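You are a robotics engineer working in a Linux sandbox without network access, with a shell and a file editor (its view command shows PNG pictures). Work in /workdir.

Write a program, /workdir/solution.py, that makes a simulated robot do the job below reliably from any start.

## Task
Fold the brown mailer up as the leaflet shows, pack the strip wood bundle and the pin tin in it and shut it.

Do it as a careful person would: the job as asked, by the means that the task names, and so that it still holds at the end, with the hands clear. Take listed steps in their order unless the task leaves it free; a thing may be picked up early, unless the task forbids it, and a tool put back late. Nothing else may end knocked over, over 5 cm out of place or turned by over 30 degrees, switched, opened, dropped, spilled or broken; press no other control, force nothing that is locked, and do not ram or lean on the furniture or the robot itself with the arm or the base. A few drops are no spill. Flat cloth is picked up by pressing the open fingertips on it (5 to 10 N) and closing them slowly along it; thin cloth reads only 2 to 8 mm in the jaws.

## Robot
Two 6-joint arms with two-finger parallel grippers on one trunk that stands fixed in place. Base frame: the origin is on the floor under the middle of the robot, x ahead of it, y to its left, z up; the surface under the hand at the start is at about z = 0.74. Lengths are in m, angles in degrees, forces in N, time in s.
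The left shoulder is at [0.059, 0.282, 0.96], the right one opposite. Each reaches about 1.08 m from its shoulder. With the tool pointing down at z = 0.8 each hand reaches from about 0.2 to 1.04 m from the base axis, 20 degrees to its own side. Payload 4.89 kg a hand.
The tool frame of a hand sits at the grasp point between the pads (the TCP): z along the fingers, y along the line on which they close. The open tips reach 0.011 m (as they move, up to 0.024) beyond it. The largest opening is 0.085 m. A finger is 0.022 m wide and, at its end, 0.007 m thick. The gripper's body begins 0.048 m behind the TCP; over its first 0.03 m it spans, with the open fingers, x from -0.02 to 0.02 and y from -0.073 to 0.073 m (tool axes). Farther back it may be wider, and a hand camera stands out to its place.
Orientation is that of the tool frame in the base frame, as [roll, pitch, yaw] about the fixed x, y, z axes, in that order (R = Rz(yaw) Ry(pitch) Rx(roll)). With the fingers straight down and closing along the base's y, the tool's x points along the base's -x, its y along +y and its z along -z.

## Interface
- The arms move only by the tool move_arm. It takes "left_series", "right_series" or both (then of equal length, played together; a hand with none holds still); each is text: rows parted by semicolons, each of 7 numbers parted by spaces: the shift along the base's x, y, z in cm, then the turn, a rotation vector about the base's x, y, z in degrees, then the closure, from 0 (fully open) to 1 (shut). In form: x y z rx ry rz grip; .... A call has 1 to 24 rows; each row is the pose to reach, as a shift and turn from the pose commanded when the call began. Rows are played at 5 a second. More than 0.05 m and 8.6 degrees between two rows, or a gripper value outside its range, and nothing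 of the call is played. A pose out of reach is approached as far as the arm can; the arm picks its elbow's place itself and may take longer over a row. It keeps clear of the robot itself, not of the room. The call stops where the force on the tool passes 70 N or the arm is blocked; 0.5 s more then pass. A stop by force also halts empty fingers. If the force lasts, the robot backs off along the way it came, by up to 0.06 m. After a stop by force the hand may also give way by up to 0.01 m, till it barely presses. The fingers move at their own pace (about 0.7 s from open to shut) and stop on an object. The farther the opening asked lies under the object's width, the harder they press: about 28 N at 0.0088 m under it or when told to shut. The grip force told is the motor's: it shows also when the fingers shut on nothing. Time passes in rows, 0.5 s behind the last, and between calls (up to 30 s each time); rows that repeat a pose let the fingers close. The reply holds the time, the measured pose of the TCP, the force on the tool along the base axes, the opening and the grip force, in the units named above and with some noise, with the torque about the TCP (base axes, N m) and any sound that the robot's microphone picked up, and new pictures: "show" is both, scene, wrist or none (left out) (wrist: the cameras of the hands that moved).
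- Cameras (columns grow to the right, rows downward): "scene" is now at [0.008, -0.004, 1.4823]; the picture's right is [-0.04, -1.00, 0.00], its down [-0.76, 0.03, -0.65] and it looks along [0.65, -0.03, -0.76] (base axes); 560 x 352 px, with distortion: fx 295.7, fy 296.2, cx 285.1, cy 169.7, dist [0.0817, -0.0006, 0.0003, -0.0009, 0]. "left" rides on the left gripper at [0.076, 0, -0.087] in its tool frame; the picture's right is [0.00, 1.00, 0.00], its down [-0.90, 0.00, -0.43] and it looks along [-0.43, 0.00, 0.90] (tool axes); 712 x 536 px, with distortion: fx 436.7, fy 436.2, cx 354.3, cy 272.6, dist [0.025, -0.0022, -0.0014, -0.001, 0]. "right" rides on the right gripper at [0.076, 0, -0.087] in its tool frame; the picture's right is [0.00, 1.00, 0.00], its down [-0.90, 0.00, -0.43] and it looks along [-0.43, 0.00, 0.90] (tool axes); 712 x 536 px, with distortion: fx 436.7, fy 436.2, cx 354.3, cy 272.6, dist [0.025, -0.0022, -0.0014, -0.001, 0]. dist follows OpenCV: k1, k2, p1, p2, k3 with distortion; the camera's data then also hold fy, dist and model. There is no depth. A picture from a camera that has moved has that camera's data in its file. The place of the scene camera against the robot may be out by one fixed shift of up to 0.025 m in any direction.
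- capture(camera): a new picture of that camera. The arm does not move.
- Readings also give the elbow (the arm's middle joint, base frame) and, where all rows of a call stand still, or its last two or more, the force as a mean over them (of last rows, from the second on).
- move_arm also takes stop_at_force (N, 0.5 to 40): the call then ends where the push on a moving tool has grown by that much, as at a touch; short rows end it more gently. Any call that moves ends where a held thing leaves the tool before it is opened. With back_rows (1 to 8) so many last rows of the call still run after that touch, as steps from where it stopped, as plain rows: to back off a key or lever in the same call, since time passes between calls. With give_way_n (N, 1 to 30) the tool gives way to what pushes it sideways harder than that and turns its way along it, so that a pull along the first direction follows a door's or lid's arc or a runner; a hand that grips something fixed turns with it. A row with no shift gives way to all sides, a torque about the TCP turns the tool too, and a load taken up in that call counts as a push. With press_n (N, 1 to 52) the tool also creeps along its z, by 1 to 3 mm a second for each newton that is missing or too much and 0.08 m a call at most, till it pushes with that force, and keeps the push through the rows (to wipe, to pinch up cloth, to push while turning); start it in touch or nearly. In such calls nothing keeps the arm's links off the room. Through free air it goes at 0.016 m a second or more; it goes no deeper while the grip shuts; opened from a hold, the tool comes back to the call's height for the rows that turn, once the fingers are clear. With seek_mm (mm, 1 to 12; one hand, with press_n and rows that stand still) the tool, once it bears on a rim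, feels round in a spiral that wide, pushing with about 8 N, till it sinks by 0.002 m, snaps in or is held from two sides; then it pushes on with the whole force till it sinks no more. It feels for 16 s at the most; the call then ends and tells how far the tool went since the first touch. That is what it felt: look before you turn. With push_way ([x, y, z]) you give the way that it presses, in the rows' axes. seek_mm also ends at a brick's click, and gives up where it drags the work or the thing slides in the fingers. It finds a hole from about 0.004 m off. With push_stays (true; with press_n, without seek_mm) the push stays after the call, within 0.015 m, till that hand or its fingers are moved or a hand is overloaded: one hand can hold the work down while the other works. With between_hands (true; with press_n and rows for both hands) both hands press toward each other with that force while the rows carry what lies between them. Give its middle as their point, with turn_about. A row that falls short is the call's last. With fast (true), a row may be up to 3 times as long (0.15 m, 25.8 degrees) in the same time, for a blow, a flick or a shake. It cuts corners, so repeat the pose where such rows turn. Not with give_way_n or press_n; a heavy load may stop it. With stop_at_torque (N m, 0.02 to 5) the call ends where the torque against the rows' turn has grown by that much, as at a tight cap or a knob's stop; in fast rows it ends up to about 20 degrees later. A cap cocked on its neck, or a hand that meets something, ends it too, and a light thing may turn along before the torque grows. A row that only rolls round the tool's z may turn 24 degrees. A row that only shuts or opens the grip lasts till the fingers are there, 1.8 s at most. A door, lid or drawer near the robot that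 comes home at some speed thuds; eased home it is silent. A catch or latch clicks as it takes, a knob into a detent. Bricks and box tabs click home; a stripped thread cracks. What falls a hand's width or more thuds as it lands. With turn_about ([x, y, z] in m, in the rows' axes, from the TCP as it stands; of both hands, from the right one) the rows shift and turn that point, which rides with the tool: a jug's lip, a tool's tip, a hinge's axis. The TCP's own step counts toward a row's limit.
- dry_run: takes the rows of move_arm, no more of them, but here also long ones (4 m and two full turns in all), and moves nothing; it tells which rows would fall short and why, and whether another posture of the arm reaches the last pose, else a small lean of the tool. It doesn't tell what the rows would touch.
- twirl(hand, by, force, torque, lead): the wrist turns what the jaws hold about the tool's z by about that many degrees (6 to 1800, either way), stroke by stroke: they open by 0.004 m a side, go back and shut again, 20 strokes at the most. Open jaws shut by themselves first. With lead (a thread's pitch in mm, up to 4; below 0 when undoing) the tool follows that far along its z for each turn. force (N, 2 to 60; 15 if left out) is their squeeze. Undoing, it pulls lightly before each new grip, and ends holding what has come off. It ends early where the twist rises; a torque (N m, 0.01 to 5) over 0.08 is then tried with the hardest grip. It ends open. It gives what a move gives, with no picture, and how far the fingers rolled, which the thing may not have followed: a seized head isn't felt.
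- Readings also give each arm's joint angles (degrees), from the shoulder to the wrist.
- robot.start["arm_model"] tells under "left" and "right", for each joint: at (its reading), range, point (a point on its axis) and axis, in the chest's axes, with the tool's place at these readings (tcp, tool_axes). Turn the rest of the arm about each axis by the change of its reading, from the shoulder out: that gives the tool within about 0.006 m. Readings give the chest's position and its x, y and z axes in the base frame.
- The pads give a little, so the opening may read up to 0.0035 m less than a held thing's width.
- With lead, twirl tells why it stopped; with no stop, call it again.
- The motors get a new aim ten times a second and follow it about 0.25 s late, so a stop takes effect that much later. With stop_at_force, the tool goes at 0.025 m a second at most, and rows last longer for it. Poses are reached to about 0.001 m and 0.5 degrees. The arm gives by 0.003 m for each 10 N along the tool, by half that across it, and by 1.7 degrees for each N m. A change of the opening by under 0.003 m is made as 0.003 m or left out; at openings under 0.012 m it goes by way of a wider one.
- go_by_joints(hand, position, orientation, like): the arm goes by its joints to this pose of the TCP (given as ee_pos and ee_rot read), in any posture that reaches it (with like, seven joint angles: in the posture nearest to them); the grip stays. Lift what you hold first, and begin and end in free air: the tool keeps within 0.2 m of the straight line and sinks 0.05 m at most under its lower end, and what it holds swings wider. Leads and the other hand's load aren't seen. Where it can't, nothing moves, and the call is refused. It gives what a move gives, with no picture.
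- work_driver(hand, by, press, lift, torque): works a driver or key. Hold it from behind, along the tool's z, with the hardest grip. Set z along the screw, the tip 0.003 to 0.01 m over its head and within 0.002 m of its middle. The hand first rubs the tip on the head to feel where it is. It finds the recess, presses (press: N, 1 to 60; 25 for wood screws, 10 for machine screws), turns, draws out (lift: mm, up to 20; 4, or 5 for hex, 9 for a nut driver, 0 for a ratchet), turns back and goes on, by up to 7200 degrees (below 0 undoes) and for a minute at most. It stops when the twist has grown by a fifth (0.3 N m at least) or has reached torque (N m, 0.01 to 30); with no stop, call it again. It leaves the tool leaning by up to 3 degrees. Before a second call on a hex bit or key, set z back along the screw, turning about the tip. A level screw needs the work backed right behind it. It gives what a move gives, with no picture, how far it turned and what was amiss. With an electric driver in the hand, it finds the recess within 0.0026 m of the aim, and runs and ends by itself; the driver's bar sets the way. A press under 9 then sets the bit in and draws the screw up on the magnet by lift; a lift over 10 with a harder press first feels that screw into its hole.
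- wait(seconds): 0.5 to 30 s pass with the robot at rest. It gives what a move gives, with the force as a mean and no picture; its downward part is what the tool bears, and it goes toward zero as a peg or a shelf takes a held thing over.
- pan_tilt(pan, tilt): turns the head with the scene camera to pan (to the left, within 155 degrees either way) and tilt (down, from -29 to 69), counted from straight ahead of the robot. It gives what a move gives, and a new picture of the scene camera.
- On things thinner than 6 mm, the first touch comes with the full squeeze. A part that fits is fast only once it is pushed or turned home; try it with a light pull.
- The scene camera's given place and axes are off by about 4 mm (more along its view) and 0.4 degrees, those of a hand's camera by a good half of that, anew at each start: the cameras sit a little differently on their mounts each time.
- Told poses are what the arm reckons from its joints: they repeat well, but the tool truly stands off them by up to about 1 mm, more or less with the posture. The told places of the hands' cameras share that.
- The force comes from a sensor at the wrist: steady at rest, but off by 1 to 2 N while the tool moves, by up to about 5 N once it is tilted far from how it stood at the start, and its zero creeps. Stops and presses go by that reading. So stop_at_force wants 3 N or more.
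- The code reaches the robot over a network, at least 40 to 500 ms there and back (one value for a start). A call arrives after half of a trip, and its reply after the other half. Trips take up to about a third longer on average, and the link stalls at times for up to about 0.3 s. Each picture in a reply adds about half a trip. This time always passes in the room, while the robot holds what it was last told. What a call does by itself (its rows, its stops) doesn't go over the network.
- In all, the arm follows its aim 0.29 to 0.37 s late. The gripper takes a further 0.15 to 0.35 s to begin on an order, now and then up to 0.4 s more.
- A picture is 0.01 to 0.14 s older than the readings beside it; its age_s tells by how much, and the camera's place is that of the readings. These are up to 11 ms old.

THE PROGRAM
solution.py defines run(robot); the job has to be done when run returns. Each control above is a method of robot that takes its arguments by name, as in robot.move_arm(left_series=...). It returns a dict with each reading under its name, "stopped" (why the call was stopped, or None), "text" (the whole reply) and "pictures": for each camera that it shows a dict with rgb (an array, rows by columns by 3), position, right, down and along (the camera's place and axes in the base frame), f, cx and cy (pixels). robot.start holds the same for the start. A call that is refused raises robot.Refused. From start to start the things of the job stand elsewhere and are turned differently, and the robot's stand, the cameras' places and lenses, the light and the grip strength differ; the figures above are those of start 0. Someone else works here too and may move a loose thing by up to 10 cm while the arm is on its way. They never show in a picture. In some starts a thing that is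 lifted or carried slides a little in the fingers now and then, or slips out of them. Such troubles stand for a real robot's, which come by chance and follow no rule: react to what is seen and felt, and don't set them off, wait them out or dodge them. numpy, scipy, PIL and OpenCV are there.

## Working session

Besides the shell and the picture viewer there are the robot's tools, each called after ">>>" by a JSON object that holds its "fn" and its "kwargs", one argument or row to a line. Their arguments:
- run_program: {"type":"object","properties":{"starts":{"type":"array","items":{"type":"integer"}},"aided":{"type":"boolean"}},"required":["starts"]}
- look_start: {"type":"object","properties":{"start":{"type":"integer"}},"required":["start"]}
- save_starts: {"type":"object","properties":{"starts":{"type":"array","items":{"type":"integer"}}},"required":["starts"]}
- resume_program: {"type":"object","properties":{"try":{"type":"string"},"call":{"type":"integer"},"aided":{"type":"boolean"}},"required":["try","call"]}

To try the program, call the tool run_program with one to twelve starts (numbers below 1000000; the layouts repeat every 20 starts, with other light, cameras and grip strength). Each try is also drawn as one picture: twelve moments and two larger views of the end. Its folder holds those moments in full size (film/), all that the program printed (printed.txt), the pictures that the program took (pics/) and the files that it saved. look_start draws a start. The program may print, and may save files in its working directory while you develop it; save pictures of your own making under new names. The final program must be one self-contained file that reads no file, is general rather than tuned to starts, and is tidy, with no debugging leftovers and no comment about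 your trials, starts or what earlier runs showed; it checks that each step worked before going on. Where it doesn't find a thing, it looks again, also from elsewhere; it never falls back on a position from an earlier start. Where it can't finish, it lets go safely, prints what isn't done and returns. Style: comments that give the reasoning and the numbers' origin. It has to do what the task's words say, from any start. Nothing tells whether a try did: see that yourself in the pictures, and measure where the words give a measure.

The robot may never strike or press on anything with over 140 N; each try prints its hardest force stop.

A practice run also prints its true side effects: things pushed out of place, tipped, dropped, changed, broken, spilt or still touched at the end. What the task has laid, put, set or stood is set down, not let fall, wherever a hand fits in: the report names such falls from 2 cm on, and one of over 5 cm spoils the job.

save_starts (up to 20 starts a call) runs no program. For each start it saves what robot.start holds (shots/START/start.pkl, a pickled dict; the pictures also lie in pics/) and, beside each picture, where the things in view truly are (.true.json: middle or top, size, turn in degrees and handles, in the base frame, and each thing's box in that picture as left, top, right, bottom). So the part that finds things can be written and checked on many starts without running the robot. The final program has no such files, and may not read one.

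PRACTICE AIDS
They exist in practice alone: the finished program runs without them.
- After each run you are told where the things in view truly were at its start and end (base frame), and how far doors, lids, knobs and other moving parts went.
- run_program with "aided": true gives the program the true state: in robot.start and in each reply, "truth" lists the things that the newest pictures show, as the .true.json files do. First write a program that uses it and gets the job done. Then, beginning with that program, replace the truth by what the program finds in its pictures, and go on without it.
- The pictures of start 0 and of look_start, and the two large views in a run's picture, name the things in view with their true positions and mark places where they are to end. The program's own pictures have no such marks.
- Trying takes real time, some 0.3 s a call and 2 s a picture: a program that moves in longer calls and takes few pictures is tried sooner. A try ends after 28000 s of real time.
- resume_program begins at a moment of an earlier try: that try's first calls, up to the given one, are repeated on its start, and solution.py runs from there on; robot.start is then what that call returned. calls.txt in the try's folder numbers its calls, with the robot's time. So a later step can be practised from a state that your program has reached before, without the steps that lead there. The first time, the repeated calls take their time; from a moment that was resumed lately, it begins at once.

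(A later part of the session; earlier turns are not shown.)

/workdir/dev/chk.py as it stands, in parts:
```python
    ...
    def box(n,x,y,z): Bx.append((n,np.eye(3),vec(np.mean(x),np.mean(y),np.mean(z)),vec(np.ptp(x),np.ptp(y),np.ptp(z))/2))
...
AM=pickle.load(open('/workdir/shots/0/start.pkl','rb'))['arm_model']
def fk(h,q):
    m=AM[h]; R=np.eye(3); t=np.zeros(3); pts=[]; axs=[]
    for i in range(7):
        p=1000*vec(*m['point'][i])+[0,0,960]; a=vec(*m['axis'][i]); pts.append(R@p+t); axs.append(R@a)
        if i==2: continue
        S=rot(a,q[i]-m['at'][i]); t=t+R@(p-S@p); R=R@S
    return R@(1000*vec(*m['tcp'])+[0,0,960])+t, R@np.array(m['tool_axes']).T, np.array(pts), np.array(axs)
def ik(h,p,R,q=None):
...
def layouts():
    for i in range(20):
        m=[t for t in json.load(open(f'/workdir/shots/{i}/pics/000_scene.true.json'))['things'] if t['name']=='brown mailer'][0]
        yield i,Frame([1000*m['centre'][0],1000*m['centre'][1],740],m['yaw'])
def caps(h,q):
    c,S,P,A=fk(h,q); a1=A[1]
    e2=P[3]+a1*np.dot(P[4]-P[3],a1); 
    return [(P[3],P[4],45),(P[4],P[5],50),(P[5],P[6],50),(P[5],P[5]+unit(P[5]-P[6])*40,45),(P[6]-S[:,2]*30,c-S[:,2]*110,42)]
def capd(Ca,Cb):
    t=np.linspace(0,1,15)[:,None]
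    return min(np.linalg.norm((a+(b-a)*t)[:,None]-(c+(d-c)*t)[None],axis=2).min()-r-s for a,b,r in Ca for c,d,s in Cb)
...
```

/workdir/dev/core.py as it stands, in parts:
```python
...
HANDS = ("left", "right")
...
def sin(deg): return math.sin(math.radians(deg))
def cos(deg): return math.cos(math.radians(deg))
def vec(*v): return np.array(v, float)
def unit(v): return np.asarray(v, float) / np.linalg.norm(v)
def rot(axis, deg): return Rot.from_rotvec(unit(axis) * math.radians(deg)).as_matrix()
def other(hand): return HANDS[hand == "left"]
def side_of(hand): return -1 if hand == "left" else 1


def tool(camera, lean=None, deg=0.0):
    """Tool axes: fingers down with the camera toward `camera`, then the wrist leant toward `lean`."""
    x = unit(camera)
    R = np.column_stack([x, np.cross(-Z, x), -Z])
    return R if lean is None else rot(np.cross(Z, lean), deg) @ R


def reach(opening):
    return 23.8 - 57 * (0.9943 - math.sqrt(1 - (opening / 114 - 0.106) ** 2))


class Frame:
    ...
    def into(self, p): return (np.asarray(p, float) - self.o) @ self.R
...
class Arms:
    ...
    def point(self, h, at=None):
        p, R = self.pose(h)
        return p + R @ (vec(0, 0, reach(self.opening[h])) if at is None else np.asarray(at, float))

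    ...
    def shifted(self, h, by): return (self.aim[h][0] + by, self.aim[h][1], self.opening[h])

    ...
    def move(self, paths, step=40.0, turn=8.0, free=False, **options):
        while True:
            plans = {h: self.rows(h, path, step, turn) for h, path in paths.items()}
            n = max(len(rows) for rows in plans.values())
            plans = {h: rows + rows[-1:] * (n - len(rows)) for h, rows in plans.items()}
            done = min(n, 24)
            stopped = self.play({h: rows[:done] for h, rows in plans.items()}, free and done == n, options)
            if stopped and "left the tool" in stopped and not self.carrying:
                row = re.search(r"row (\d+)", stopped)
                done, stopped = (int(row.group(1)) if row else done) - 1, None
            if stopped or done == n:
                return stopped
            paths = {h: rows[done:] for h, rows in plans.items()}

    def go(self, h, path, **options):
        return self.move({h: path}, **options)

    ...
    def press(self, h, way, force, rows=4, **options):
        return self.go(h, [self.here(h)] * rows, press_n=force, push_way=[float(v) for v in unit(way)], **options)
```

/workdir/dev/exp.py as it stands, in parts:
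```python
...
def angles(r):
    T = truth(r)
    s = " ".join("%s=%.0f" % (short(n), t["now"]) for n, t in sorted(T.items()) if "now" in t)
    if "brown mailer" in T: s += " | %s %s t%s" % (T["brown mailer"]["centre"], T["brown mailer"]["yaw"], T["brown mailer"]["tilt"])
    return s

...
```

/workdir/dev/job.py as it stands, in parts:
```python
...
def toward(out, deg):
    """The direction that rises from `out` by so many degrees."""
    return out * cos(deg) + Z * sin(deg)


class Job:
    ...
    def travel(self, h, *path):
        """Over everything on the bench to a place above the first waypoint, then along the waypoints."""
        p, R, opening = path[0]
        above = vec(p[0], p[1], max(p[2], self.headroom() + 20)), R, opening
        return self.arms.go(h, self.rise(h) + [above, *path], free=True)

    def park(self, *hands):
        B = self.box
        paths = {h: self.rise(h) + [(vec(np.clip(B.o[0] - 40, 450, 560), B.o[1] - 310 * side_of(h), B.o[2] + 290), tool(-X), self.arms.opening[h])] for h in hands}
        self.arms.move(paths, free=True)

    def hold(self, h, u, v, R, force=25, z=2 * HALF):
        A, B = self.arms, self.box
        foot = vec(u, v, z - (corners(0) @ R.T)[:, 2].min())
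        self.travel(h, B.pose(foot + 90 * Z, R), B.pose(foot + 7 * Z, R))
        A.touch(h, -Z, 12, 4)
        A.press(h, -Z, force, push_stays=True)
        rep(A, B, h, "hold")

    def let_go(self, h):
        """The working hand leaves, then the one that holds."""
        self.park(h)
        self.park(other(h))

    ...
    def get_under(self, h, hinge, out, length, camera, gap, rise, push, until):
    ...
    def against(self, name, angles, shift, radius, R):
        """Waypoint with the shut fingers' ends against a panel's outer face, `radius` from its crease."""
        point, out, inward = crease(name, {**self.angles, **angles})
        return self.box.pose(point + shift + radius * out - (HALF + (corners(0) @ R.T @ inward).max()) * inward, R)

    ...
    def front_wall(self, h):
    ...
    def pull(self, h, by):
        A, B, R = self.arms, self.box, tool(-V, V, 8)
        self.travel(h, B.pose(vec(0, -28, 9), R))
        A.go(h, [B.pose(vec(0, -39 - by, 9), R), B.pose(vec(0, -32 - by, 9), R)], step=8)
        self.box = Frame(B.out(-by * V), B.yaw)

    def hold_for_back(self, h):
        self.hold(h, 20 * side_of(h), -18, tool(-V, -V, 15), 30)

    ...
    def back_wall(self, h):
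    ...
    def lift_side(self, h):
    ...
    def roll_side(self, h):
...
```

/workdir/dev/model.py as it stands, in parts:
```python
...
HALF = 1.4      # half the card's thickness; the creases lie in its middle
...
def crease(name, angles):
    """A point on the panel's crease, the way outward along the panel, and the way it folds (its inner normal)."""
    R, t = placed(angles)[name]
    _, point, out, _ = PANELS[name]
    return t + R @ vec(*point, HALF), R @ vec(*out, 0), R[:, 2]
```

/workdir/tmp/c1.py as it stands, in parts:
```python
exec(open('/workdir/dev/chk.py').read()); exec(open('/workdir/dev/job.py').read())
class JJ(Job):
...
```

```bash
cd /workdir && cat dev/job.py dev/tr.py dev/r.py dev/mk.sh
```

```text
# ---------------------------------------------------------------- folding
def corners(opening, fingers=(-1, 1)):
    """Corners of the finger ends in tool axes, counted from the middle between them."""
    g = opening / 2
    return vec(*[(x, s * y, z) for x in (-11, 11) for s in fingers for y, z in ((g, 0), (g + 6.5, 0), (g + 12.5, -5))])


def toward(out, deg):
    """The direction that rises from `out` by so many degrees."""
    return out * cos(deg) + Z * sin(deg)


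class Job:
    def __init__(self, robot):
        self.arms = Arms(robot)
        self.box = None
        self.angles = {}

    # -- getting about
    def headroom(self):
        """A height at which the finger ends pass over the mailer as it now stands."""
        tops = [(vec(*[(u, v, HALF) for u, v in PANELS[name][3]]) @ R.T + t)[:, 2].max() for name, (R, t) in placed(self.angles).items()]
        return self.box.o[2] + max(*tops, 62) + 35

    def rise(self, h):
        A = self.arms
        gain = self.headroom() - A.point(h)[2]
        return [A.shifted(h, gain * Z)] if gain > 0 else [A.here(h)]

    def travel(self, h, *path):
        """Over everything on the bench to a place above the first waypoint, then along the waypoints."""
        p, R, opening = path[0]
        above = vec(p[0], p[1], max(p[2], self.headroom() + 20)), R, opening
        return self.arms.go(h, self.rise(h) + [above, *path], free=True)

    def park(self, *hands):
        B = self.box
        paths = {h: self.rise(h) + [(vec(np.clip(B.o[0] - 40, 450, 560), B.o[1] - 310 * side_of(h), B.o[2] + 290), tool(-X), self.arms.opening[h])] for h in hands}
        self.arms.move(paths, free=True)

    def hold(self, h, u, v, R, force=25, z=2 * HALF):
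        A, B = self.arms, self.box
        foot = vec(u, v, z - (corners(0) @ R.T)[:, 2].min())
        self.travel(h, B.pose(foot + 90 * Z, R), B.pose(foot + 7 * Z, R))
        A.touch(h, -Z, 12, 4)
        A.press(h, -Z, force, push_stays=True)
        rep(A, B, h, "hold")

    def let_go(self, h):
        """The working hand leaves, then the one that holds."""
        self.park(h)
        self.park(other(h))

    def view(self, h, place, target):
        """Waypoint from which the hand's camera at `place` has `target` in the part of its picture that the fingers leave free."""
        sight = np.asarray(target, float) - place
        back = -unit(sight * [1, 1, 0])
        tilt = math.degrees(math.acos(-unit(sight)[2])) - 13
        return self.box.pose(place, tool(back, back, tilt), 85, at=(76, 0, -87))

    def get_under(self, h, hinge, out, length, camera, gap, rise, push, until):
        A, B = self.arms, self.box
        R0 = tool(camera)
        along = np.cross(Z, out)
        half = gap / 2 + 3.5
        tip = vec(0, 0, reach(gap))
        first, second, both = (tip + R0.T @ (-11 * out + k * half * along) for k in (1, -1, 0))
        lead = math.degrees(2.6 / (2 * half))
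        foot = hinge * [1, 1, 0] + half * along

        def turned(z, yaw):
            return rot(Z, yaw) @ rot(np.cross(along, Z), math.degrees(math.asin(0.9 * z / (2 * half)))) @ R0

        self.travel(h, *[B.pose(foot + (length + 7) * out + z * Z, turned(0, lead), gap, first) for z in (60, 5)])
        floor = B.into(A.point(h, first))[2] + 0.5 if A.touch(h, -Z, 8) else 0.0
        A.go(h, [B.pose(foot + (length + 7) * out + floor * Z, turned(0, lead), gap, first)])
        way = -B.R @ out
        A.touch(h, way, 14, 3)
        A.press(h, way, push, 6)
        r0 = np.dot(B.into(A.aim[h][0] + A.aim[h][1] @ first) - hinge, out)
        print("floor %.1f r0 %.1f" % (floor, r0)); rep(A, B, h, "edge", first)

        def radial(z):
            return r0 - length + math.sqrt(length ** 2 - z ** 2) + HALF * z / length

        path = [B.pose(foot + radial(z) * out + (floor + z) * Z, turned(z, lead), gap, first) for z in np.linspace(0, rise, 6)[1:]]
        q = foot + radial(rise) * out + (floor + rise) * Z
        path += [B.pose(q, turned(rise, yaw), gap, first) for yaw in (lead / 2, 0)]
        q = B.into(path[-1][0] + path[-1][1] @ second)
        path += [B.pose(q, turned(rise, yaw), gap, second) for yaw in (-lead / 2, -lead)]
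        path += [B.pose(q, turned(z, -lead), gap, second) for z in (rise / 2, 0)]
        path += [B.pose(q, R0, gap, second)]
        depth = 0.9 * rise
        path += [B.pose(hinge * [1, 1, 0] + radial(z) * out + (floor + z - depth) * Z, R0, gap, both)
                 for z in np.linspace(rise, length * sin(until), 11)[1:]]
        A.go(h, path + path[-1:] * 2, press_n=push, push_way=list(way))
        rep(A, B, h, "under", both)
        r = np.dot(B.into(A.point(h, both)) - hinge, out)
        print("   r %.1f expected %.1f" % (r, length * cos(until)))
        return abs(r - length * cos(until)) < 6

    def behind(self, hinge, out, length, angle, depth, camera, lean, gap):
        """Waypoint with the fingers' flat sides against the outer face of a panel, `depth` short of its edge."""
        R = tool(camera, out, lean)
        edge = hinge + length * toward(out, angle) + HALF * toward(out, angle - 90)
        at = vec(0, 0, reach(gap)) - 11 * tool(camera).T @ out
        return self.box.pose(edge - depth * toward(out, max(angle, 90 - lean)), R, gap, at)

    def against(self, name, angles, shift, radius, R):
        """Waypoint with the shut fingers' ends against a panel's outer face, `radius` from its crease."""
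        point, out, inward = crease(name, {**self.angles, **angles})
        return self.box.pose(point + shift + radius * out - (HALF + (corners(0) @ R.T @ inward).max()) * inward, R)

    def spot(self, name, u, v):
        """Where a point of the flat blank now is, in the box frame."""
        R, t = placed(self.angles)[name]
        return t + R @ vec(u, v, HALF)

    def front_wall(self, h):
        A, s = self.arms, side_of(h)
        self.hold(other(h), 8 * s, 22, rot(V, -25 * s) @ tool(-V, V, 10), 38)

        def at(angle):
            hinge = vec(s * np.interp(angle, (40, 120), (42, 62)), -51.5, HALF)
            return self.behind(hinge, -V, 60.8, angle, np.interp(angle, (35, 70, 120), (7, 12, 7)), -V, np.interp(angle, (60, 110), (0, 12)), 30)

        start = self.angles.get("front", 0) - 15
        if start > 20:
            self.travel(h, at(start))
        else:
            start = 35
            if not self.get_under(h, vec(42 * s, -51.5, HALF), -V, 60.8, -V, 30, 7, 9, start):
                return
        A.go(h, [at(a) for a in np.arange(start + 6, 167, 7)] + [at(167)] * 2)
        rep(A, self.box, h, "folded")
        A.go(h, [at(a) for a in range(155, 60, -12)])
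        self.angles["front"] = 87

    def pull(self, h, by):
        A, B, R = self.arms, self.box, tool(-V, V, 8)
        self.travel(h, B.pose(vec(0, -28, 9), R))
        A.go(h, [B.pose(vec(0, -39 - by, 9), R), B.pose(vec(0, -32 - by, 9), R)], step=8)
        self.box = Frame(B.out(-by * V), B.yaw)

    def hold_for_back(self, h):
        self.hold(h, 20 * side_of(h), -18, tool(-V, -V, 15), 30)

    def lift_back(self, h):
        A, s = self.arms, side_of(h)
        hinge = vec(25 * s, 51.5, HALF)

        def at(angle):
            return self.behind(hinge, V, 215 - angle / 12, angle, np.interp(angle, (18, 95), (12, 24)), -V, 0, 44)

        end = self.spot("flap", 0, 266.5) - hinge
        start = math.degrees(math.atan2(end[2], end[1])) - 6
        if start > 10:
            self.travel(h, self.behind(hinge, V, np.linalg.norm(end[1:]) + 8, start, 8, -V, 0, 44))
        else:
            start = 18
            if not self.get_under(h, hinge, V, 215, -V, 44, 16, 4, start):
                return
        A.go(h, [at(a) for a in np.arange(start + 3, 45, 3)]); rep(A, self.box, h, "45")
        A.go(h, [at(a) for a in np.arange(45, 101, 5)]); rep(A, self.box, h, "100")
        A.go(h, [at(a) for a in range(90, 25, -10)]); rep(A, self.box, h, "30")
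        self.angles.update(back=27, lid=20)

    def back_wall(self, h):
        A, B, s = self.arms, self.box, side_of(h)

        def at(angle):
            return self.against("back", {"back": angle}, 25 * s * U, 46, tool(s * U, V, np.interp(angle, (22, 100), (35, 50))))

        def free(v, z, lean):
            return B.pose(vec(25 * s, v, z), tool(s * U, V, lean))

        end = self.spot("flap", 0, 266.5)
        start = max(24, self.angles["back"] - 20)
        self.travel(h, free(min(end[1] + 72, 285), np.clip(end[2] - 105, 12, 60), 0))
        rep(A, B, h, "down")
        A.go(h, [free(135, 14, 30), at(start)], step=15); rep(A, B, h, "corner")
        A.go(h, [at(a) for a in np.arange(start + 6, 100, 7)]); rep(A, B, h, "100")
        A.go(h, [at(a) for a in np.arange(105, 168, 6)] + [at(168)] * 2)
        rep(A, B, h, "folded"); rep(A, B, other(h), "holder")
        A.go(h, [at(a) for a in range(155, 80, -12)] + [free(150, 70, 35), free(215, 110, 10)], step=20)
        self.angles.update(back=87, lid=-35)

    def hold_inside(self, h):
        s = side_of(h)
        self.hold(h, 48 * s, -4, tool(s * U, s * U, 12))

    def ear(self, h, wall):
        A, B, s = self.arms, self.box, side_of(h)
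        name, k = "%s %s ear" % (h, wall), 1 if wall == "front" else -1
        shift = 17 * crease(wall, self.angles)[1]

        def axes(angle):
            return rot(Z, k * s * np.interp(angle, (0, 160), (-5, 15))) @ tool(-V, s * U, np.interp(angle, (0, 90), (42 if k > 0 else 52, 42)))

        def at(angle):
            return self.against(name, {name: angle}, shift, 33, axes(angle))

        rest = self.angles.get(name, 0)
        start = max(rest - 30, 5)
        point, out, _ = crease(name, self.angles)
        first = at(start) if rest > 35 else B.pose(point + shift + 47.5 * out - 12 * s * U - k * (20 + max(rest, 0)) * V, axes(0))
        self.travel(h, backed(first, 70), first); rep(A, B, h, "at ear")
        A.go(h, [at(a) for a in np.arange(start, 166, 11)] + [at(166)] * 2, step=12)
        rep(A, B, h, "folded")
        A.go(h, [at(a) for a in range(150, 50, -15)] + [backed(at(55), 70)]); rep(A, B, h, "left")
        self.angles[name] = 88

    def lift_side(self, h):
        A, s = self.arms, side_of(h)
        hinge = vec(95.5 * s, 0, HALF)

        def at(angle):
            return self.behind(hinge, s * U, 127 - angle / 15, angle, np.interp(angle, (22, 85), (11, 18)), s * U, 0, 44)

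        if not self.get_under(h, hinge, s * U, 127, s * U, 44, 14, 3.5, 22):
            return
        A.go(h, [at(a) for a in np.arange(26, 91, 4)]); rep(A, self.box, h, "90")
        A.go(h, [at(a) for a in range(80, 15, -10)]); rep(A, self.box, h, "20")
        self.angles.update({h + " outer": 30, h + " top": 7, h + " inner": 7})

    def roll_side(self, h):
        A, B, s = self.arms, self.box, side_of(h)
        R, out = tool(-V), s * U

        def at(outer, roll):
            top = min(roll / 2 + max(roll - 60, 0) / 2, 90)
            point, along, inward = crease(h + " inner", {h + " outer": outer, h + " top": top, h + " inner": roll - top})
            if outer + roll < 90:
                pad = point + 59 * along - 16 * Z + 15 * out
            else:
                ends = vec((0, 0, 0), (-6.5 * s, 0, 0), (-12.5 * s, 0, 5))
                pad = point + 44 * along - (HALF + (ends @ inward).max()) * inward
            opening = 64 if roll <= 90 else 96.9 + np.interp(roll, (90, 125, 180), (14, 2, 0)) - s * pad[0]
            return B.pose(pad * [1, 0, 1] + opening / 2 * out - 6 * V, R, opening)

        outer, roll = self.angles[h + " outer"], self.angles[h + " top"] + self.angles[h + " inner"]
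        end = self.spot(h + " inner", 222.5 * s, 0)
        self.travel(h, B.pose(end + 58 * out - 20 * Z - 6 * V, R, 64)); rep(A, B, h, "start")
        A.go(h, [at(outer + (90 - outer) * k, roll + (40 - roll) * k) for k in np.linspace(0, 1, 12)], step=12); rep(A, B, h, "up")
        A.go(h, [at(90, roll) for roll in range(50, 91, 8)]); rep(A, B, h, "90")
        A.go(h, [at(90, roll) for roll in range(96, 133, 6)]); rep(A, B, h, "132")
        A.go(h, [at(90, roll) for roll in range(138, 169, 6)]); rep(A, B, h, "168")
        p, _, opening = at(90, 180)
        A.go(h, [at(90, 174), (p, B.R @ R, opening - 1.5)] + [(p, B.R @ R, opening - 1.5)] * 3); rep(A, B, h, "180"); print(A.gap(h), A.last[h + "_finger_force"])
        A.go(h, [A.here(h, 30)] * 2); rep(A, B, h, "open")
        self.angles.update({h + " outer": 90, h + " top": 90, h + " inner": 90})

    def wing(self, h):
        A, B, s = self.arms, self.box, side_of(h)
        name = h + " wing"
        up = crease("lid", self.angles)[1]
        tilt = rot(U, -0.8 * math.degrees(math.atan2(up[1], up[2])))

        def at(angle):
            return self.against(name, {name: angle}, 40 * up, 32, tilt @ rot(Z, -s * np.interp(angle, (0, 160), (-12, 12))) @ tool(-V, s * U, 45))

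        start = self.angles.get(name, 0) - 25
        self.travel(h, backed(at(start), 70), at(start)); rep(A, B, h, "at wing")
        A.go(h, [at(a) for a in np.arange(start + 10, 90, 11)], step=12); rep(A, B, h, "90")
        A.go(h, [at(a) for a in np.arange(95, 180, 11)] + [at(180)] * 2, step=12)
        rep(A, B, h, "folded")
        A.go(h, [at(a) for a in range(165, 50, -15)] + [backed(at(55), 70)]); rep(A, B, h, "left")
        self.angles[name] = 88

    def flap(self, h):
        A, B, s = self.arms, self.box, side_of(h)

        def at(lid, fold, opening, radius=18):
            point, out, _ = crease("flap", {**self.angles, "lid": lid, "flap": fold})
            return B.pose(point + 38 * s * U + radius * out, np.column_stack([s * U, np.cross(-out, s * U), -out]), opening)

        lid, fold = self.angles["lid"], self.angles.get("flap", 0)
        back = 42 - self.angles["back"]
        self.travel(h, at(lid, fold, 40, 75), at(lid, fold, 40, 22))
        A.go(h, [at(lid, fold, 0)] * 2); rep(A, B, h, "grip"); print(A.gap(h))
        A.go(h, [at(lid + (back - lid) * k, fold + (108 - fold) * k, 0) for k in np.linspace(0, 1, 16)] + [at(back, 108, 0)]); rep(A, B, h, "folded")
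        A.go(h, [at(back + (lid - back) * k, 108 - 50 * k, 0) for k in np.linspace(0, 1, 8)]); rep(A, B, h, "back")
        A.go(h, [at(lid, 58, 40)] * 2 + [at(lid, 58, 40, 80)]); rep(A, B, h, "left")
        self.angles["flap"] = 55


def backed(waypoint, by):
    """The waypoint, drawn back along the fingers."""
    p, R, opening = waypoint
    return p - by * R[:, 2], R, opening


def sync(J, r=None):
    KNOWN.update(truth(r or J.arms.last))
    J.box = true_frame()
    for n, t in KNOWN.items():
        if "now" in t: J.angles[n.replace(" wall", "").replace("lid wing", "wing").replace("tuck ", "")] = t["now"]


def true_look(J, h, tag=""):
    s = side_of(h)
    J.travel(h, J.view(h, vec(110 * s, -110, 340), vec(0, 25, 40)))
    sync(J, snap(J.arms, h, tag))
    J.park(h)


def begin(robot):
    J = Job(robot)
    KNOWN.update(truth(robot.start))
    sync(J, snap(J.arms, "scene"))
    J.park(*HANDS)
    return J

def run(robot):
    global WATCH
    J = begin(robot)
    WATCH = ("front",)
    J.front_wall("right"); J.let_go("right"); sync(J)
    J.pull("right", 30)
    true_look(J, "right")
    sync(J, snap(J.arms, "scene", quiet=True))
    WATCH = ("back", "lid", "flap")
    J.hold_for_back("left")
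    J.lift_back("right"); sync(J)
    J.back_wall("right"); J.let_go("right")
    true_look(J, "right")
    true_look(J, "left")
cd /workdir; cat dev/core.py dev/dbg.py dev/model.py dev/job.py dev/tr.py dev/r.py > solution.py; python3 -m py_compile solution.py
```

```bash
cd /workdir && cat dev/chk.py dev/vis.py dev/mont.py; ls; ls tmp | head -80; ls runs
```

```text
# offline clearance + kinematics
import pickle, json, sys
exec(open('/workdir/dev/core.py').read()); exec(open('/workdir/dev/model.py').read())
def grip_boxes(o):
    zt=reach(o); g=o/2; Bx=[]
    def box(n,x,y,z): Bx.append((n,np.eye(3),vec(np.mean(x),np.mean(y),np.mean(z)),vec(np.ptp(x),np.ptp(y),np.ptp(z))/2))
    for s in (-1,1):
        box('tip',(-11,11),(s*g,s*(g+6.5)),(zt-5,zt)); box('fing',(-11,11),(s*g,s*(g+12.5)),(zt-39,zt-5))
        a=vec(0,s*(g+12.5),zt-39); b=vec(0,s*(62+11*o/85),-65); d=unit(b-a); n=np.cross(X,d); n*=-np.sign(n[1]*s)
        Bx.append(('link',np.column_stack([X,n,d]),(a+b)/2+7*n,vec(16,7,np.linalg.norm(b-a)/2)))
    box('knuckle',(-16,16),(-62-8*o/85,62+8*o/85),(-85,-65)); box('palm',(-20,20),(-37,37),(-100,-48)); box('base',(-35,35),(-35,35),(-260,-100))
    box('box',(-56,-34),(-22,22),(-122,-82)); box('cam',(63,98),(-18,18),(-116,-83)); box('brk',(30,70),(-15,15),(-125,-105))
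    return Bx
def sdf(P,pose):
    p,R,o=pose; Q=(P-p)@R; out={}
    for n,S,c,h in grip_boxes(o):
        d=np.abs((Q-c)@S)-h; v=np.linalg.norm(np.maximum(d,0),axis=1)+np.minimum(d.max(1),0)
        out[n]=np.minimum(out.get(n,1e9),v)
    return out
def grip_pts(pose):
    p,R,o=pose; P=[]
    for n,S,c,h in grip_boxes(o):
        g=np.stack(np.meshgrid(*[np.linspace(-x,x,max(2,int(x/3))) for x in h]),-1).reshape(-1,3); P.append(g@S.T+c)
    return np.concatenate(P)@R.T+p
FLAT={}
for n,(_,_,_,ol) in PANELS.items():
    ol=np.array(ol,np.float32); lo,hi=ol.min(0),ol.max(0)
    g=[(a,b) for a in np.arange(lo[0],hi[0],3) for b in np.arange(lo[1],hi[1],3) if cv2.pointPolygonTest(ol,(float(a),float(b)),False)>=0]
    for a,b in zip(ol,np.roll(ol,-1,0)): g+=list(np.linspace(a,b,int(np.linalg.norm(b-a)/1.5)+2))
    FLAT[n]=np.c_[np.array(g),np.full(len(g),HALF)]
def clear(pose,angles,oth=None,lim=8):
    res=[]
    for n,(R,t) in placed(angles).items():
        d={k:v.min()-HALF for k,v in sdf(FLAT[n]@R.T+t,pose).items()}
        ks=[k for k in d if d[k]<lim]
        if ks: res.append(n+':'+','.join('%s%.0f'%(k,d[k]) for k in ks))
    G=grip_pts(pose)
    if G[:,2].min()<lim: res.append('floor%.0f'%G[:,2].min())
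    if oth is not None:
        d={k:v.min() for k,v in sdf(G,oth).items()}; k=min(d,key=d.get); res.append('other %s%.0f'%(k,d[k]))
    return ' | '.join(res)
AM=pickle.load(open('/workdir/shots/0/start.pkl','rb'))['arm_model']
def fk(h,q):
    m=AM[h]; R=np.eye(3); t=np.zeros(3); pts=[]; axs=[]
    for i in range(7):
        p=1000*vec(*m['point'][i])+[0,0,960]; a=vec(*m['axis'][i]); pts.append(R@p+t); axs.append(R@a)
        if i==2: continue
        S=rot(a,q[i]-m['at'][i]); t=t+R@(p-S@p); R=R@S
    return R@(1000*vec(*m['tcp'])+[0,0,960])+t, R@np.array(m['tool_axes']).T, np.array(pts), np.array(axs)
def ik(h,p,R,q=None):
    q=vec(*AM[h]['at']) if q is None else q.copy()
    for it in range(200):
        c,S,pts,axs=fk(h,q); e=np.r_[(p-c)/300,Rot.from_matrix(R@S.T).as_rotvec()]
        if np.abs(e).max()<1e-4: break
        if np.linalg.norm(e)>.2: e*=.2/np.linalg.norm(e)
        J=np.r_[np.cross(axs,c-pts).T/300,axs.T]
        q+=np.degrees(J.T@np.linalg.solve(J@J.T+1e-4*np.eye(6),e))
    return q,np.abs(e).max()<1e-3
def layouts():
    for i in range(20):
        m=[t for t in json.load(open(f'/workdir/shots/{i}/pics/000_scene.true.json'))['things'] if t['name']=='brown mailer'][0]
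        yield i,Frame([1000*m['centre'][0],1000*m['centre'][1],740],m['yaw'])
def caps(h,q):
    c,S,P,A=fk(h,q); a1=A[1]
    e2=P[3]+a1*np.dot(P[4]-P[3],a1); 
    return [(P[3],P[4],45),(P[4],P[5],50),(P[5],P[6],50),(P[5],P[5]+unit(P[5]-P[6])*40,45),(P[6]-S[:,2]*30,c-S[:,2]*110,42)]
def capd(Ca,Cb):
    t=np.linspace(0,1,15)[:,None]
    return min(np.linalg.norm((a+(b-a)*t)[:,None]-(c+(d-c)*t)[None],axis=2).min()-r-s for a,b,r in Ca for c,d,s in Cb)
def kin(tag,poses):
    """poses: hand -> pose in the box frame"""
    Q={h:[] for h in poses}; D=[]; low=[]; bad=[]
    for i,B in layouts():
        C={}
        for h,(p,R,o) in poses.items():
            q,ok=ik(h,B.out(p),B.R@R); Q[h].append(q); C[h]=caps(h,q)
            rg=np.array(AM[h]['range'])
            if not ok or ((q<rg[:,0]+5)|(q>rg[:,1]-5))[[0,1,3,4,5,6]].any() or abs(sin(q[5]))<.2: bad.append((i,h[0],q.round().astype(int).tolist()))
            low.append((min(min(a[2],b[2])-r for a,b,r in C[h][:4])-740,i))
        if len(C)==2: D.append((capd(C['left'],C['right']),i))
    print(tag,' '.join('%s j4 %.0f..%.0f j5 %.0f..%.0f j6 %.0f..%.0f j7 %.0f..%.0f'%(h[0],*np.c_[np.min(q,0),np.max(q,0)][3:].ravel()) for h,q in Q.items()),'low %.0f@%d'%min(low),'arms %.0f@%d'%min(D) if D else '',bad[:3],len(bad))
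O=Frame([0,0,0],0)
import json, numpy as np, cv2
from PIL import Image
def load(f):
    d=json.load(open(f.replace('.png','.json')))
    for k in ('position','right','down','along','dist'): d[k]=np.array(d[k],float)
    d['rgb']=np.array(Image.open(f).convert('RGB'))
    return d
def project(pic,P):
    P=np.asarray(P,float)-pic['position']
    z=P@pic['along']; x=P@pic['right']/z; y=P@pic['down']/z
    k1,k2,p1,p2,k3=pic['dist']; r2=x*x+y*y; k=1+r2*(k1+r2*(k2+r2*k3))
    u=x*k+2*p1*x*y+p2*(r2+2*x*x); v=y*k+p1*(r2+2*y*y)+2*p2*x*y
    return np.stack([pic['f']*u+pic['cx'],pic['fy']*v+pic['cy']],-1)
def rect(pic,c,yaw,xr,yr,res,z):
    a=np.radians(yaw); ex=np.array([np.cos(a),np.sin(a),0]); ey=np.array([-np.sin(a),np.cos(a),0])
    xs=np.arange(xr[0],xr[1],res); ys=np.arange(yr[1],yr[0],-res)
    P=np.array([c[0],c[1],z])+xs[None,:,None]*ex+ys[:,None,None]*ey
    uv=project(pic,P).astype(np.float32)
    return cv2.remap(pic['rgb'],uv[...,0],uv[...,1],cv2.INTER_CUBIC)
import sys,glob,os
from PIL import Image, ImageDraw
import numpy as np
# usage: mont.py run pattern[,pattern] [scale] [cols]
run=sorted(glob.glob(f'/workdir/runs/{sys.argv[1]}*'))[-1]
fs=[]
for p in sys.argv[2].split(','):
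    fs+=sorted(glob.glob(f'{run}/pics/{p}.png'))
fs=[f for f in fs if not os.path.basename(f).startswith('000')]
sc=float(sys.argv[3]) if len(sys.argv)>3 else 0.7
cols=int(sys.argv[4]) if len(sys.argv)>4 else 3
w,h=int(712*sc),int(536*sc)
W=Image.new('RGB',(w*min(cols,len(fs)),h*((len(fs)+cols-1)//cols)))
for i,f in enumerate(fs):
    im=Image.open(f).convert('RGB')
    if 'scene' not in f: im=im.rotate(180)
    im=Image.fromarray((255*(np.array(im)/255.)**0.7).astype(np.uint8)).resize((w,h),Image.LANCZOS)
    ImageDraw.Draw(im).text((3,3),os.path.basename(f),fill=(255,255,0))
    W.paste(im,((i%cols)*w,(i//cols)*h))
W.save('/workdir/tmp/a.png'); print(W.size,[os.path.basename(f) for f in fs])
__pycache__
dev
pics
runs
shots
solution.py
start0
tmp
a.png
b.png
c1.py
m0.png
m1.png
002_start1
003_start7
004_start7
005_start7
006_start7
007_start7
008_start7
009_start7
010_start16
011_start16
012_start4
013_start4
014_start14
014_start4
015_start4
```

View /workdir/start0/pics/000_scene.png

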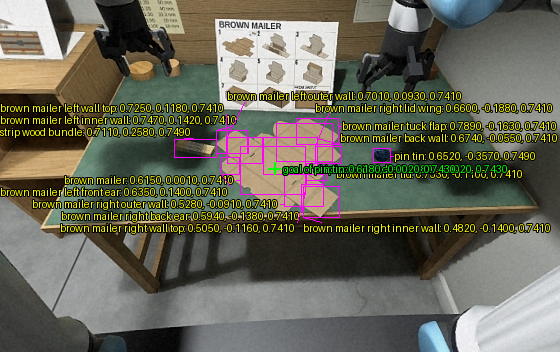

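```bash
cd /workdir && ls runs/015_start4 runs/015_start4/pics; cat runs/015_start4/printed.txt; cat runs/015_start4/calls.txt | cut -c1-150; cat runs/014_start14/printed.txt
```

```text
runs/015_start4:
calls.txt
film
film.png
pics
printed.txt
solution.py
trace.pkl

runs/015_start4/pics:
000_left.json
000_left.png
000_right.json
000_right.png
000_scene.json
000_scene.png
001_scene.json
001_scene.png
027_right.json
027_right.png
030_scene.json
030_scene.png
061_right.json
061_right.png
064_left.json
064_left.png
  SNAP  scene  | [0.635, -0.137, 0.741] -92.0 t0
hold    l 8.4 22.3 4.7 F -6.5 -10.7 37.1 
floor 0.5 r0 56.5
edge    r 60.9 -109.5 0.2 F 2.3 -7.8 0.4 
under   r 42.1 -98.2 28.3 F -0.2 -5.4 -1.8 FW=34
   r 46.7 expected 49.8
folded  r 61.6 -8.7 18.1 F 0.3 -4.3 11.8 FW=160 LFE=-73 RFE=-73
STOP stopped in row 5 (right hand): the held thing left the tool; the commanded 
  SNAP  right FW=79 LFE=-35 RFE=-35 | [0.61, -0.136, 0.742] -91.0 t0
hold    l -20.1 -18.0 5.4 F -7.1 -6.6 30.1 
floor 0.3 r0 215.5
edge    r -0.2 267.6 -0.4 F 0.2 4.1 0.4 
under   r 25.0 260.8 52.1 F 0.7 4.1 0.2 BW=8 LID=7 TF=2
   r 209.3 expected 204.5
45      r 25.4 220.8 127.4 F 0.3 4.5 1.5 BW=6 LID=42 TF=8
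100     r 25.3 30.9 180.5 F -0.2 1.4 -0.6 LID=13
30      r 25.4 246.3 91.9 F -0.3 0.2 -0.6 LID=13
down    r 25.4 284.5 10.8 F -0.0 0.3 -0.2 LID=13
corner  r 25.6 101.3 7.8 F -1.2 14.3 0.5 BW=2 LBE=1 LID=112 RBE=1 TF=-85
100     r 24.8 63.6 59.6 F -2.8 28.3 26.5 BW=65 LBE=1 LID=78 RBE=1 TF=-119
STOP stopped in row 6 (right hand): the force on the tool passed its limit at 72
folded  r 24.9 42.9 63.9 F -2.1 10.0 5.2 BW=86 LBE=1 LID=61 RBE=1 TF=-140
holder  l -19.3 -20.6 6.9 F -1.5 -3.3 3.3 BW=86 LBE=1 LID=61 RBE=1 TF=-140
STOP stopped in row 4 (right hand): the force on the tool passed its limit at 86
  SNAP  right BW=46 FW=79 LBE=1 LID=56 RBE=1 RFE=-34 TF=-83 | [0.526, -0.136, 0.741] -92.0 t0
  SNAP  left BW=46 FW=79 LBE=1 LFE=-32 LID=56 RFE=-34 TF=-83 | [0.526, -0.136, 0.741] -92.0 t0
1 0.1 s capture
2 1.6 s move_arm
3 5.4 s move_arm
4 7.7 s move_arm
5 9.2 s move_arm
6 13.4 s move_arm
7 15.4 s move_arm
8 16.4 s move_arm
9 18.6 s move_arm
10 20.5 s move_arm
11 26.0 s move_arm
12 31.4 s move_arm
13 32.9 s move_arm
14 34.4 s move_arm
15 37.1 s move_arm
16 40.6 s move_arm
17 44.8 s move_arm
18 46.9 s move_arm
19 49.6 s move_arm
20 49.7 s capture
21 52.1 s move_arm
22 52.1 s capture
23 55.7 s move_arm
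24 56.9 s move_arm
25 58.5 s move_arm
26 62.5 s move_arm
27 64.5 s move_arm
28 66.3 s move_arm
29 68.3 s move_arm
30 70.2 s move_arm
31 75.7 s move_arm
32 76.9 s move_arm
33 79.2 s move_arm
34 82.3 s move_arm
35 84.4 s move_arm
36 88.3 s move_arm
37 91.7 s move_arm
38 94.4 s move_arm
39 96.1 s move_arm
40 97.4 s move_arm
41 101.5 s move_arm
42 105.1 s move_arm
43 107.7 s move_arm
44 107.8 s capture
45 110.2 s move_arm
46 112.7 s move_arm
47 112.7 s capture
48 115.1 s move_arm
hold    l 34.3 30.4 5.3 F -1.5 -6.8 25.9 
floor 0.4 r0 58.6
edge    r 63.8 -111.5 -0.2 F 1.5 -7.4 0.1 
under   r 45.5 -105.0 27.2 F 1.1 -8.7 -1.5 BW=7 FW=13 LOW=1 ROW=1
   r 53.5 expected 49.8
folded  r 44.5 -18.7 24.9 F 0.3 -4.7 10.6 FW=144 LFE=-19 RFE=-19
  SNAP  right FW=75 LFE=-6 RFE=-6 | [0.429, -0.046, 0.742] -94.0 t0
hold    l 35.3 30.2 5.5 F -1.2 -5.5 23.7 FW=75 LFE=-6 RFE=-6
folded  r 44.6 -18.1 20.8 F 0.3 -10.5 23.1 FW=151 LFE=-42 RFE=-42
STOP stopped in row 6 (right hand): the held thing left the tool; the commanded pose is now the measured one
  SNAP  right FW=80 LFE=-25 RFE=-25 | [0.404, -0.044, 0.742] -94.0 t0
hold    l -25.1 -13.3 5.2 F -4.3 -3.0 23.5 FW=80 LFE=-25 RFE=-25
floor -0.3 r0 214.6
edge    r -0.3 266.7 -0.3 F -0.2 3.5 -0.3 FW=80 LFE=-25 RFE=-25
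under   r 25.2 256.4 54.0 F 0.2 3.4 -0.3 BW=10 FW=80 LFE=-25 LID=9 RFE=-25 TF=3
   r 204.9 expected 204.5
up      r 25.2 53.2 196.6 F -0.4 0.4 0.1 BW=65 FW=80 LFE=-25 LID=38 RFE=-25 TF=5
slid    r 25.0 52.8 50.3 F 2.4 2.7 24.0 BW=7 FW=80 LFE=-25 LLW=-4 LID=141 RLW=-4 TF=-1
folded  r 25.2 22.1 35.5 F 2.2 11.6 56.6 BW=51 FW=80 LFE=-25 LLW=-25 LID=149 RFE=-25 RLW=-26 TF=-101
holder  l -24.9 -13.4 5.0 F -4.4 -1.0 23.7 BW=51 FW=80 LFE=-25 LLW=-25 LID=149 RFE=-25 RLW=-26 TF=-101
STOP stopped in row 9 (right hand): the held thing left the tool; the commanded pose is now the measured one
  SNAP  right BW=27 FW=80 LFE=-25 LLW=-14 LID=84 RFE=-25 RLW=-14 TF=-46 | [0.404, -0.045, 0.741] -94.0 t0
```

```bash
cd /workdir
python3 - <<'EOF'
import re
s=open('/workdir/dev/job.py').read()
a=s.index('    def get_under(self'); b=s.index('    def against(self')
new='''    def get_under(self, h, edge, rise, push):
        A, B = self.arms, self.box
        R0, gap = edge.axes(0, 0), edge.gap
        out, along = edge.normal, edge.along
        half = gap / 2 + 3.5
        first, second = (edge.at + R0.T @ (k * half * along) for k in (1, -1))
        lead = math.degrees(2.6 / (2 * half)) * np.cross(out, along)[2]
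        foot = edge.middle * [1, 1, 0] + half * along

        def turned(z, yaw):
            return rot(Z, yaw) @ rot(np.cross(along, Z), math.degrees(math.asin(0.9 * z / (2 * half)))) @ R0

        def lifted(z):
            return foot + (floor + z) * Z + (math.sqrt(edge.length ** 2 - z ** 2) + HALF * z / edge.length - edge.length) * out

        self.travel(h, *[B.pose(foot + 7 * out + z * Z, turned(0, lead), gap, first) for z in (60, 5)])
        floor = B.into(A.point(h, first))[2] + 0.5 if A.touch(h, -Z, 8) else 0.0
        A.go(h, [B.pose(foot + 7 * out + floor * Z, turned(0, lead), gap, first)])
        way = -B.R @ out
        A.touch(h, way, 14, 3)
        A.press(h, way, push, 6)
        print("floor %.1f" % floor); rep(A, B, h, "edge", first)
        path = [B.pose(lifted(z), turned(z, lead), gap, first) for z in np.linspace(0, rise, 6)]
        path += [B.pose(lifted(rise), turned(rise, yaw), gap, first) for yaw in (lead / 2, 0)]
        q = B.into(path[-1][0] + path[-1][1] @ second)
        path += [B.pose(q, turned(rise, yaw), gap, second) for yaw in (-lead / 2, -lead)]
        path += [B.pose(q, turned(z, -lead), gap, second) for z in (rise / 2, 0)]
        path += [B.pose(q, R0, gap, second)]
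        return path

    def follow(self, h, edge, path, push):
        """Play the path, begun where the hand is, pressing on the edge. Returns how far the hand ends off the path."""
        A, way = self.arms, -self.box.R @ edge.normal
        offset = way * np.dot(A.aim[h][0] - path[0][0], way)
        A.go(h, [(p + offset, R, opening) for p, R, opening in path + path[-1:] * 2], press_n=push, push_way=list(way))
        off = np.dot(A.aim[h][0] - path[-1][0], way)
        rep(A, self.box, h, "follow", edge.at); print("   off %.1f -> %.1f" % (np.dot(offset, way), off))
        return off

'''
s=s[:a]+new+s[b:]
a=s.index('    def front_wall(self'); b=s.index('    def pull(self')
new='''    def front_wall(self, h):
        A, B, s = self.arms, self.box, side_of(h)
        self.hold(other(h), 8 * s, 22, rot(V, -25 * s) @ tool(-V, V, 10), 38)
        edge = Edge("front", (57 * s, -112.3), (27 * s, -112.3), 1)

        def at(angle):
            p, R, opening = edge.behind(B, angle, np.interp(angle, (35, 70, 120), (7, 12, 7)), np.interp(angle, (60, 110), (0, 12)))
            return p + B.R @ U * s * np.interp(angle, (40, 120), (0, 20)), R, opening

        start = self.angles.get("front", 0) - 15
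        if start > 20:
            self.travel(h, at(start))
        else:
            start = 35
            if abs(self.follow(h, edge, self.get_under(h, edge, 7, 9) + [edge.behind(B, a, 6.3, 0) for a in np.linspace(9, start, 9)], 9)) > 8:
                return
        A.go(h, [at(a) for a in np.arange(start + 6, 167, 7)] + [at(167)] * 2)
        rep(A, self.box, h, "folded")
        A.go(h, [at(a) for a in range(155, 60, -12)])
        self.angles["front"] = 87

'''
s=s[:a]+new+s[b:]
a=s.index('    def hold_for_back(self'); b=s.index('    def back_wall(self')
new='''    def hold_for_back(self, h):
        self.hold(h, 0, -18, tool(-V, -V, 15), 38)

    def lift_back(self, h):
        A, B, s = self.arms, self.box, side_of(h)
        edge = Edge("back", (97 * s, 200.7), (125.3 * s, 190.9), -1)
        start = 16
        off = self.follow(h, edge, self.get_under(h, edge, 12, 3.5) + [edge.behind(B, a, 11, 0) for a in np.linspace(6, start, 7)], 3.5)
        off = self.follow(h, edge, [edge.behind(B, a, 11, 0) for a in np.linspace(start, 30, 8)], 3)
        off = self.follow(h, edge, [edge.behind(B, a, 11, 0) for a in np.linspace(30, 50, 10)], 3)
        A.go(h, [edge.behind(B, a, np.interp(a, (50, 80), (11, 18)), np.interp(a, (50, 80), (0, 12))) for a in np.arange(56, 113, 7)]); rep(A, B, h, "112", edge.at)
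        A.go(h, [edge.behind(B, a, 18, np.interp(a, (50, 80), (0, 12))) for a in range(100, 30, -12)]); rep(A, B, h, "40", edge.at)
        A.go(h, [A.shifted(h, B.R @ U * 45 * s)]); rep(A, B, h, "off", edge.at)
        self.angles.update(back=50, lid=5)

'''
s=s[:a]+new+s[b:]
a=s.index('    def lift_side(self'); b=s.index('    def roll_side(self')
new='''    def lift_side(self, h):
        A, B, s = self.arms, self.box, side_of(h)
        edge = Edge(h + " outer", (222.5 * s, -20), (222.5 * s, 20), 1)
        off = self.follow(h, edge, self.get_under(h, edge, 14, 3.5) + [edge.behind(B, a, 12.5, lean) for a, lean in zip(np.linspace(7, 15, 8), np.linspace(4, 35, 8))], 3.5)
        A.go(h, [edge.behind(B, a, np.interp(a, (15, 45, 90), (11, 8, 20)), np.interp(a, (55, 90), (35, 15))) for a in np.arange(19, 48, 4)]); rep(A, B, h, "47", edge.at)
        A.go(h, [edge.behind(B, a, np.interp(a, (15, 45, 90), (11, 8, 20)), np.interp(a, (55, 90), (35, 15))) for a in np.arange(52, 93, 5)]); rep(A, B, h, "92", edge.at)
        A.go(h, [edge.behind(B, a, 14, 15) for a in range(80, 15, -10)]); rep(A, B, h, "20", edge.at)
        self.angles.update({h + " outer": 40, h + " top": 3, h + " inner": 3})

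'''
s=s[:a]+new+s[b:]
a=s.index('class Job:')
new='''class Edge:
    """A free edge of the flat blank by which the panel `name` is raised, with the fingers' insides at a and b."""

    def __init__(self, name, a, b, camera):
        self.hinge, self.out, _ = crease(name, {})
        a, b = vec(*a, HALF), vec(*b, HALF)
        self.middle, self.along, self.gap = (a + b) / 2, unit(a - b), np.linalg.norm(a - b)
        self.normal = self.outward(self.along)
        self.length = np.dot(self.middle - self.hinge, self.out) / np.dot(self.normal, self.out)
        self.camera = camera
        self.at = vec(-11 * camera, 0, reach(self.gap))

    def outward(self, along):
        normal = unit(np.cross(along, Z))
        return normal * np.sign(np.dot(normal, self.out))

    def turn(self, angle):
        return rot(np.cross(self.out, Z), angle)

    def axes(self, angle, lean):
        along = self.turn(angle) @ self.along
        normal = self.outward(along)
        up = unit(Z - along * along[2])
        x, z = self.camera * (normal * cos(lean) - up * sin(lean)), -(up * cos(lean) + normal * sin(lean))
        return np.column_stack([x, np.cross(z, x), z])

    def behind(self, box, angle, depth, lean):
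        """Waypoint with the fingers' flat sides against the outer face of the panel, `depth` short of its edge."""
        S, R = self.turn(angle), self.axes(angle, lean)
        down = R[:, 2] if np.dot(R[:, 2], S[:, 2]) < 0 else -S @ self.normal
        return box.pose(self.hinge + S @ (self.middle - self.hinge - HALF * Z) + depth * down, R, self.gap, self.at)


'''
s=s[:a]+new+s[a:]
s=s.replace('''def toward(out, deg):
    """The direction that rises from `out` by so many degrees."""
    return out * cos(deg) + Z * sin(deg)


''','')
open('/workdir/dev/job.py','w').write(s)
s=open('/workdir/dev/core.py').read()
s=s.replace('''            paths = {h: rows[done:] for h, rows in plans.items()}
''','''            crept = {h: self.aim[h][0] - rows[done - 1][0] if "press_n" in options and done else 0 for h, rows in plans.items()}
            paths = {h: [(p + crept[h], R, opening) for p, R, opening in rows[done:]] for h, rows in plans.items()}
''')
open('/workdir/dev/core.py','w').write(s)
EOF
cat > dev/fake.py <<'EOF'
# offline replay of Job code on all layouts: reach, joint limits, arm clearance
exec(open('/workdir/dev/chk.py').read())
def rep(*a, **k): pass
def DEBUG_call(*a): pass
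import builtins
_src=open('/workdir/dev/job.py').read().replace('print(','(lambda *a: 0)(')
exec(_src)
class FakeArms(Arms):
    def __init__(self):
        self.aim={h:(fk(h,vec(*AM[h]['at']))[0],fk(h,vec(*AM[h]['at']))[1]) for h in HANDS}
        self.opening={h:85. for h in HANDS}; self.carrying=False; self.log=[]; self.tag=''
        self.last={h+'_finger_force':0 for h in HANDS}
    def pose(self,h): return self.aim[h]
    def force(self,h): return np.zeros(3)
    def gap(self,h): return self.opening[h]
    def play(self,plans,free,options):
        for i in range(len(next(iter(plans.values())))):
            for h,rows in plans.items():
                p,R,self.opening[h]=rows[i]; self.aim[h]=p,R
            self.log.append((self.tag,{h:(*self.aim[h],self.opening[h]) for h in HANDS},tuple(plans)))
    def touch(self,h,way,most,force=3):
        self.go(h,[self.shifted(h,unit(way)*most*.56)]); return True
def fakejob(B):
    J=Job.__new__(Job); J.arms=FakeArms(); J.box=B; J.angles={}; return J
def wrist_margin(h,q):
    return q[3]
def check(script,which=range(20),every=2):
    worst={}
    for i,B in layouts():
        if i not in which: continue
        J=fakejob(B); J.arms.tag='park'; J.park(*HANDS); script(J)
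        q={h:vec(*AM[h]['at']) for h in HANDS}; C={h:caps(h,q[h]) for h in HANDS}
        for k,(tag,poses,moved) in enumerate(J.arms.log):
            if k%every and k+1<len(J.arms.log) and J.arms.log[k+1][2]==moved: continue
            W=worst.setdefault(tag,{})
            def note(key,val): W.setdefault(key,{}); W[key][i]=min(W[key].get(i,1e9),val)
            for h in moved:
                qq,ok=ik(h,*poses[h][:2],q[h])
                if not ok: note('elbow',-1); continue
                q[h]=qq; C[h]=caps(h,qq); rg=np.array(AM[h]['range'])
                note('elbow',abs(qq[3])); note('limit',np.minimum(qq-rg[:,0],rg[:,1]-qq)[[0,1,4,5,6]].min())
                note('sing',math.degrees(math.asin(abs(sin(qq[5])))))
                note('low',min(min(a[2],b[2])-r for a,b,r in C[h][:4])-740)
            note('arms',capd(C['left'],C['right']))
    for tag,W in worst.items():
        print('%-12s'%tag,' '.join('%s %s'%(k,','.join('%.0f@%d'%(v,i) for i,v in sorted(d.items(),key=lambda x:x[1])[:3 if k=='elbow' else 1])) for k,d in W.items()))
def worker(J):
    return min(HANDS,key=lambda h:np.linalg.norm(J.box.out(vec(112*side_of(h),196,0))[:2]-vec(60,-420*side_of(h))))
EOF
cat > tmp/c2.py <<'EOF'
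exec(open('/workdir/dev/fake.py').read())
def script(J):
    h=worker(J); A=J.arms
    A.tag='front'; J.front_wall(h); J.let_go(h)
    A.tag='holdback'; J.hold_for_back(other(h))
    A.tag='lift'; J.lift_back(h)
    A.tag='back'; J.back_wall(h)
print([(i,worker(fakejob(B))[0]) for i,B in layouts()])
print(AM['left']['range'],AM['left']['at'])
check(script,every=3)
EOF
time python3 tmp/c2.py
```

```text
[(0, 'r'), (1, 'r'), (2, 'r'), (3, 'r'), (4, 'r'), (5, 'r'), (6, 'r'), (7, 'r'), (8, 'r'), (9, 'r'), (10, 'r'), (11, 'r'), (12, 'r'), (13, 'r'), (14, 'r'), (15, 'r'), (16, 'r'), (17, 'r'), (18, 'l'), (19, 'l')]
[[-170.0, 170.0], [-95.0, 112.0], [0.0, 0.0], [2.0, 164.0], [-66.0, 273.0], [-170.0, 170.0], [-175.0, 175.0]] [0.33, 14.12, 0.0, 84.59, 98.77, 89.96, 0.37]
park         elbow 85@0,85@1,85@2 limit 80@12 sing 90@0 low 382@3 arms 454@0
front        elbow 51@8,53@10,60@2 limit 52@8 sing 63@14 low 106@19 arms 40@18
holdback     elbow 77@4,79@17,85@2 limit 62@4 sing 80@14 low 116@18 arms 249@4
lift         elbow 63@4,66@5,71@10 limit 57@4 sing 68@13 low 116@3 arms 100@9
back         elbow -1@4,16@5,28@10 limit 38@5 sing 52@10 low 73@9 arms 84@0
real	0m4.773s
user	0m4.581s
sys	0m0.096s
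```

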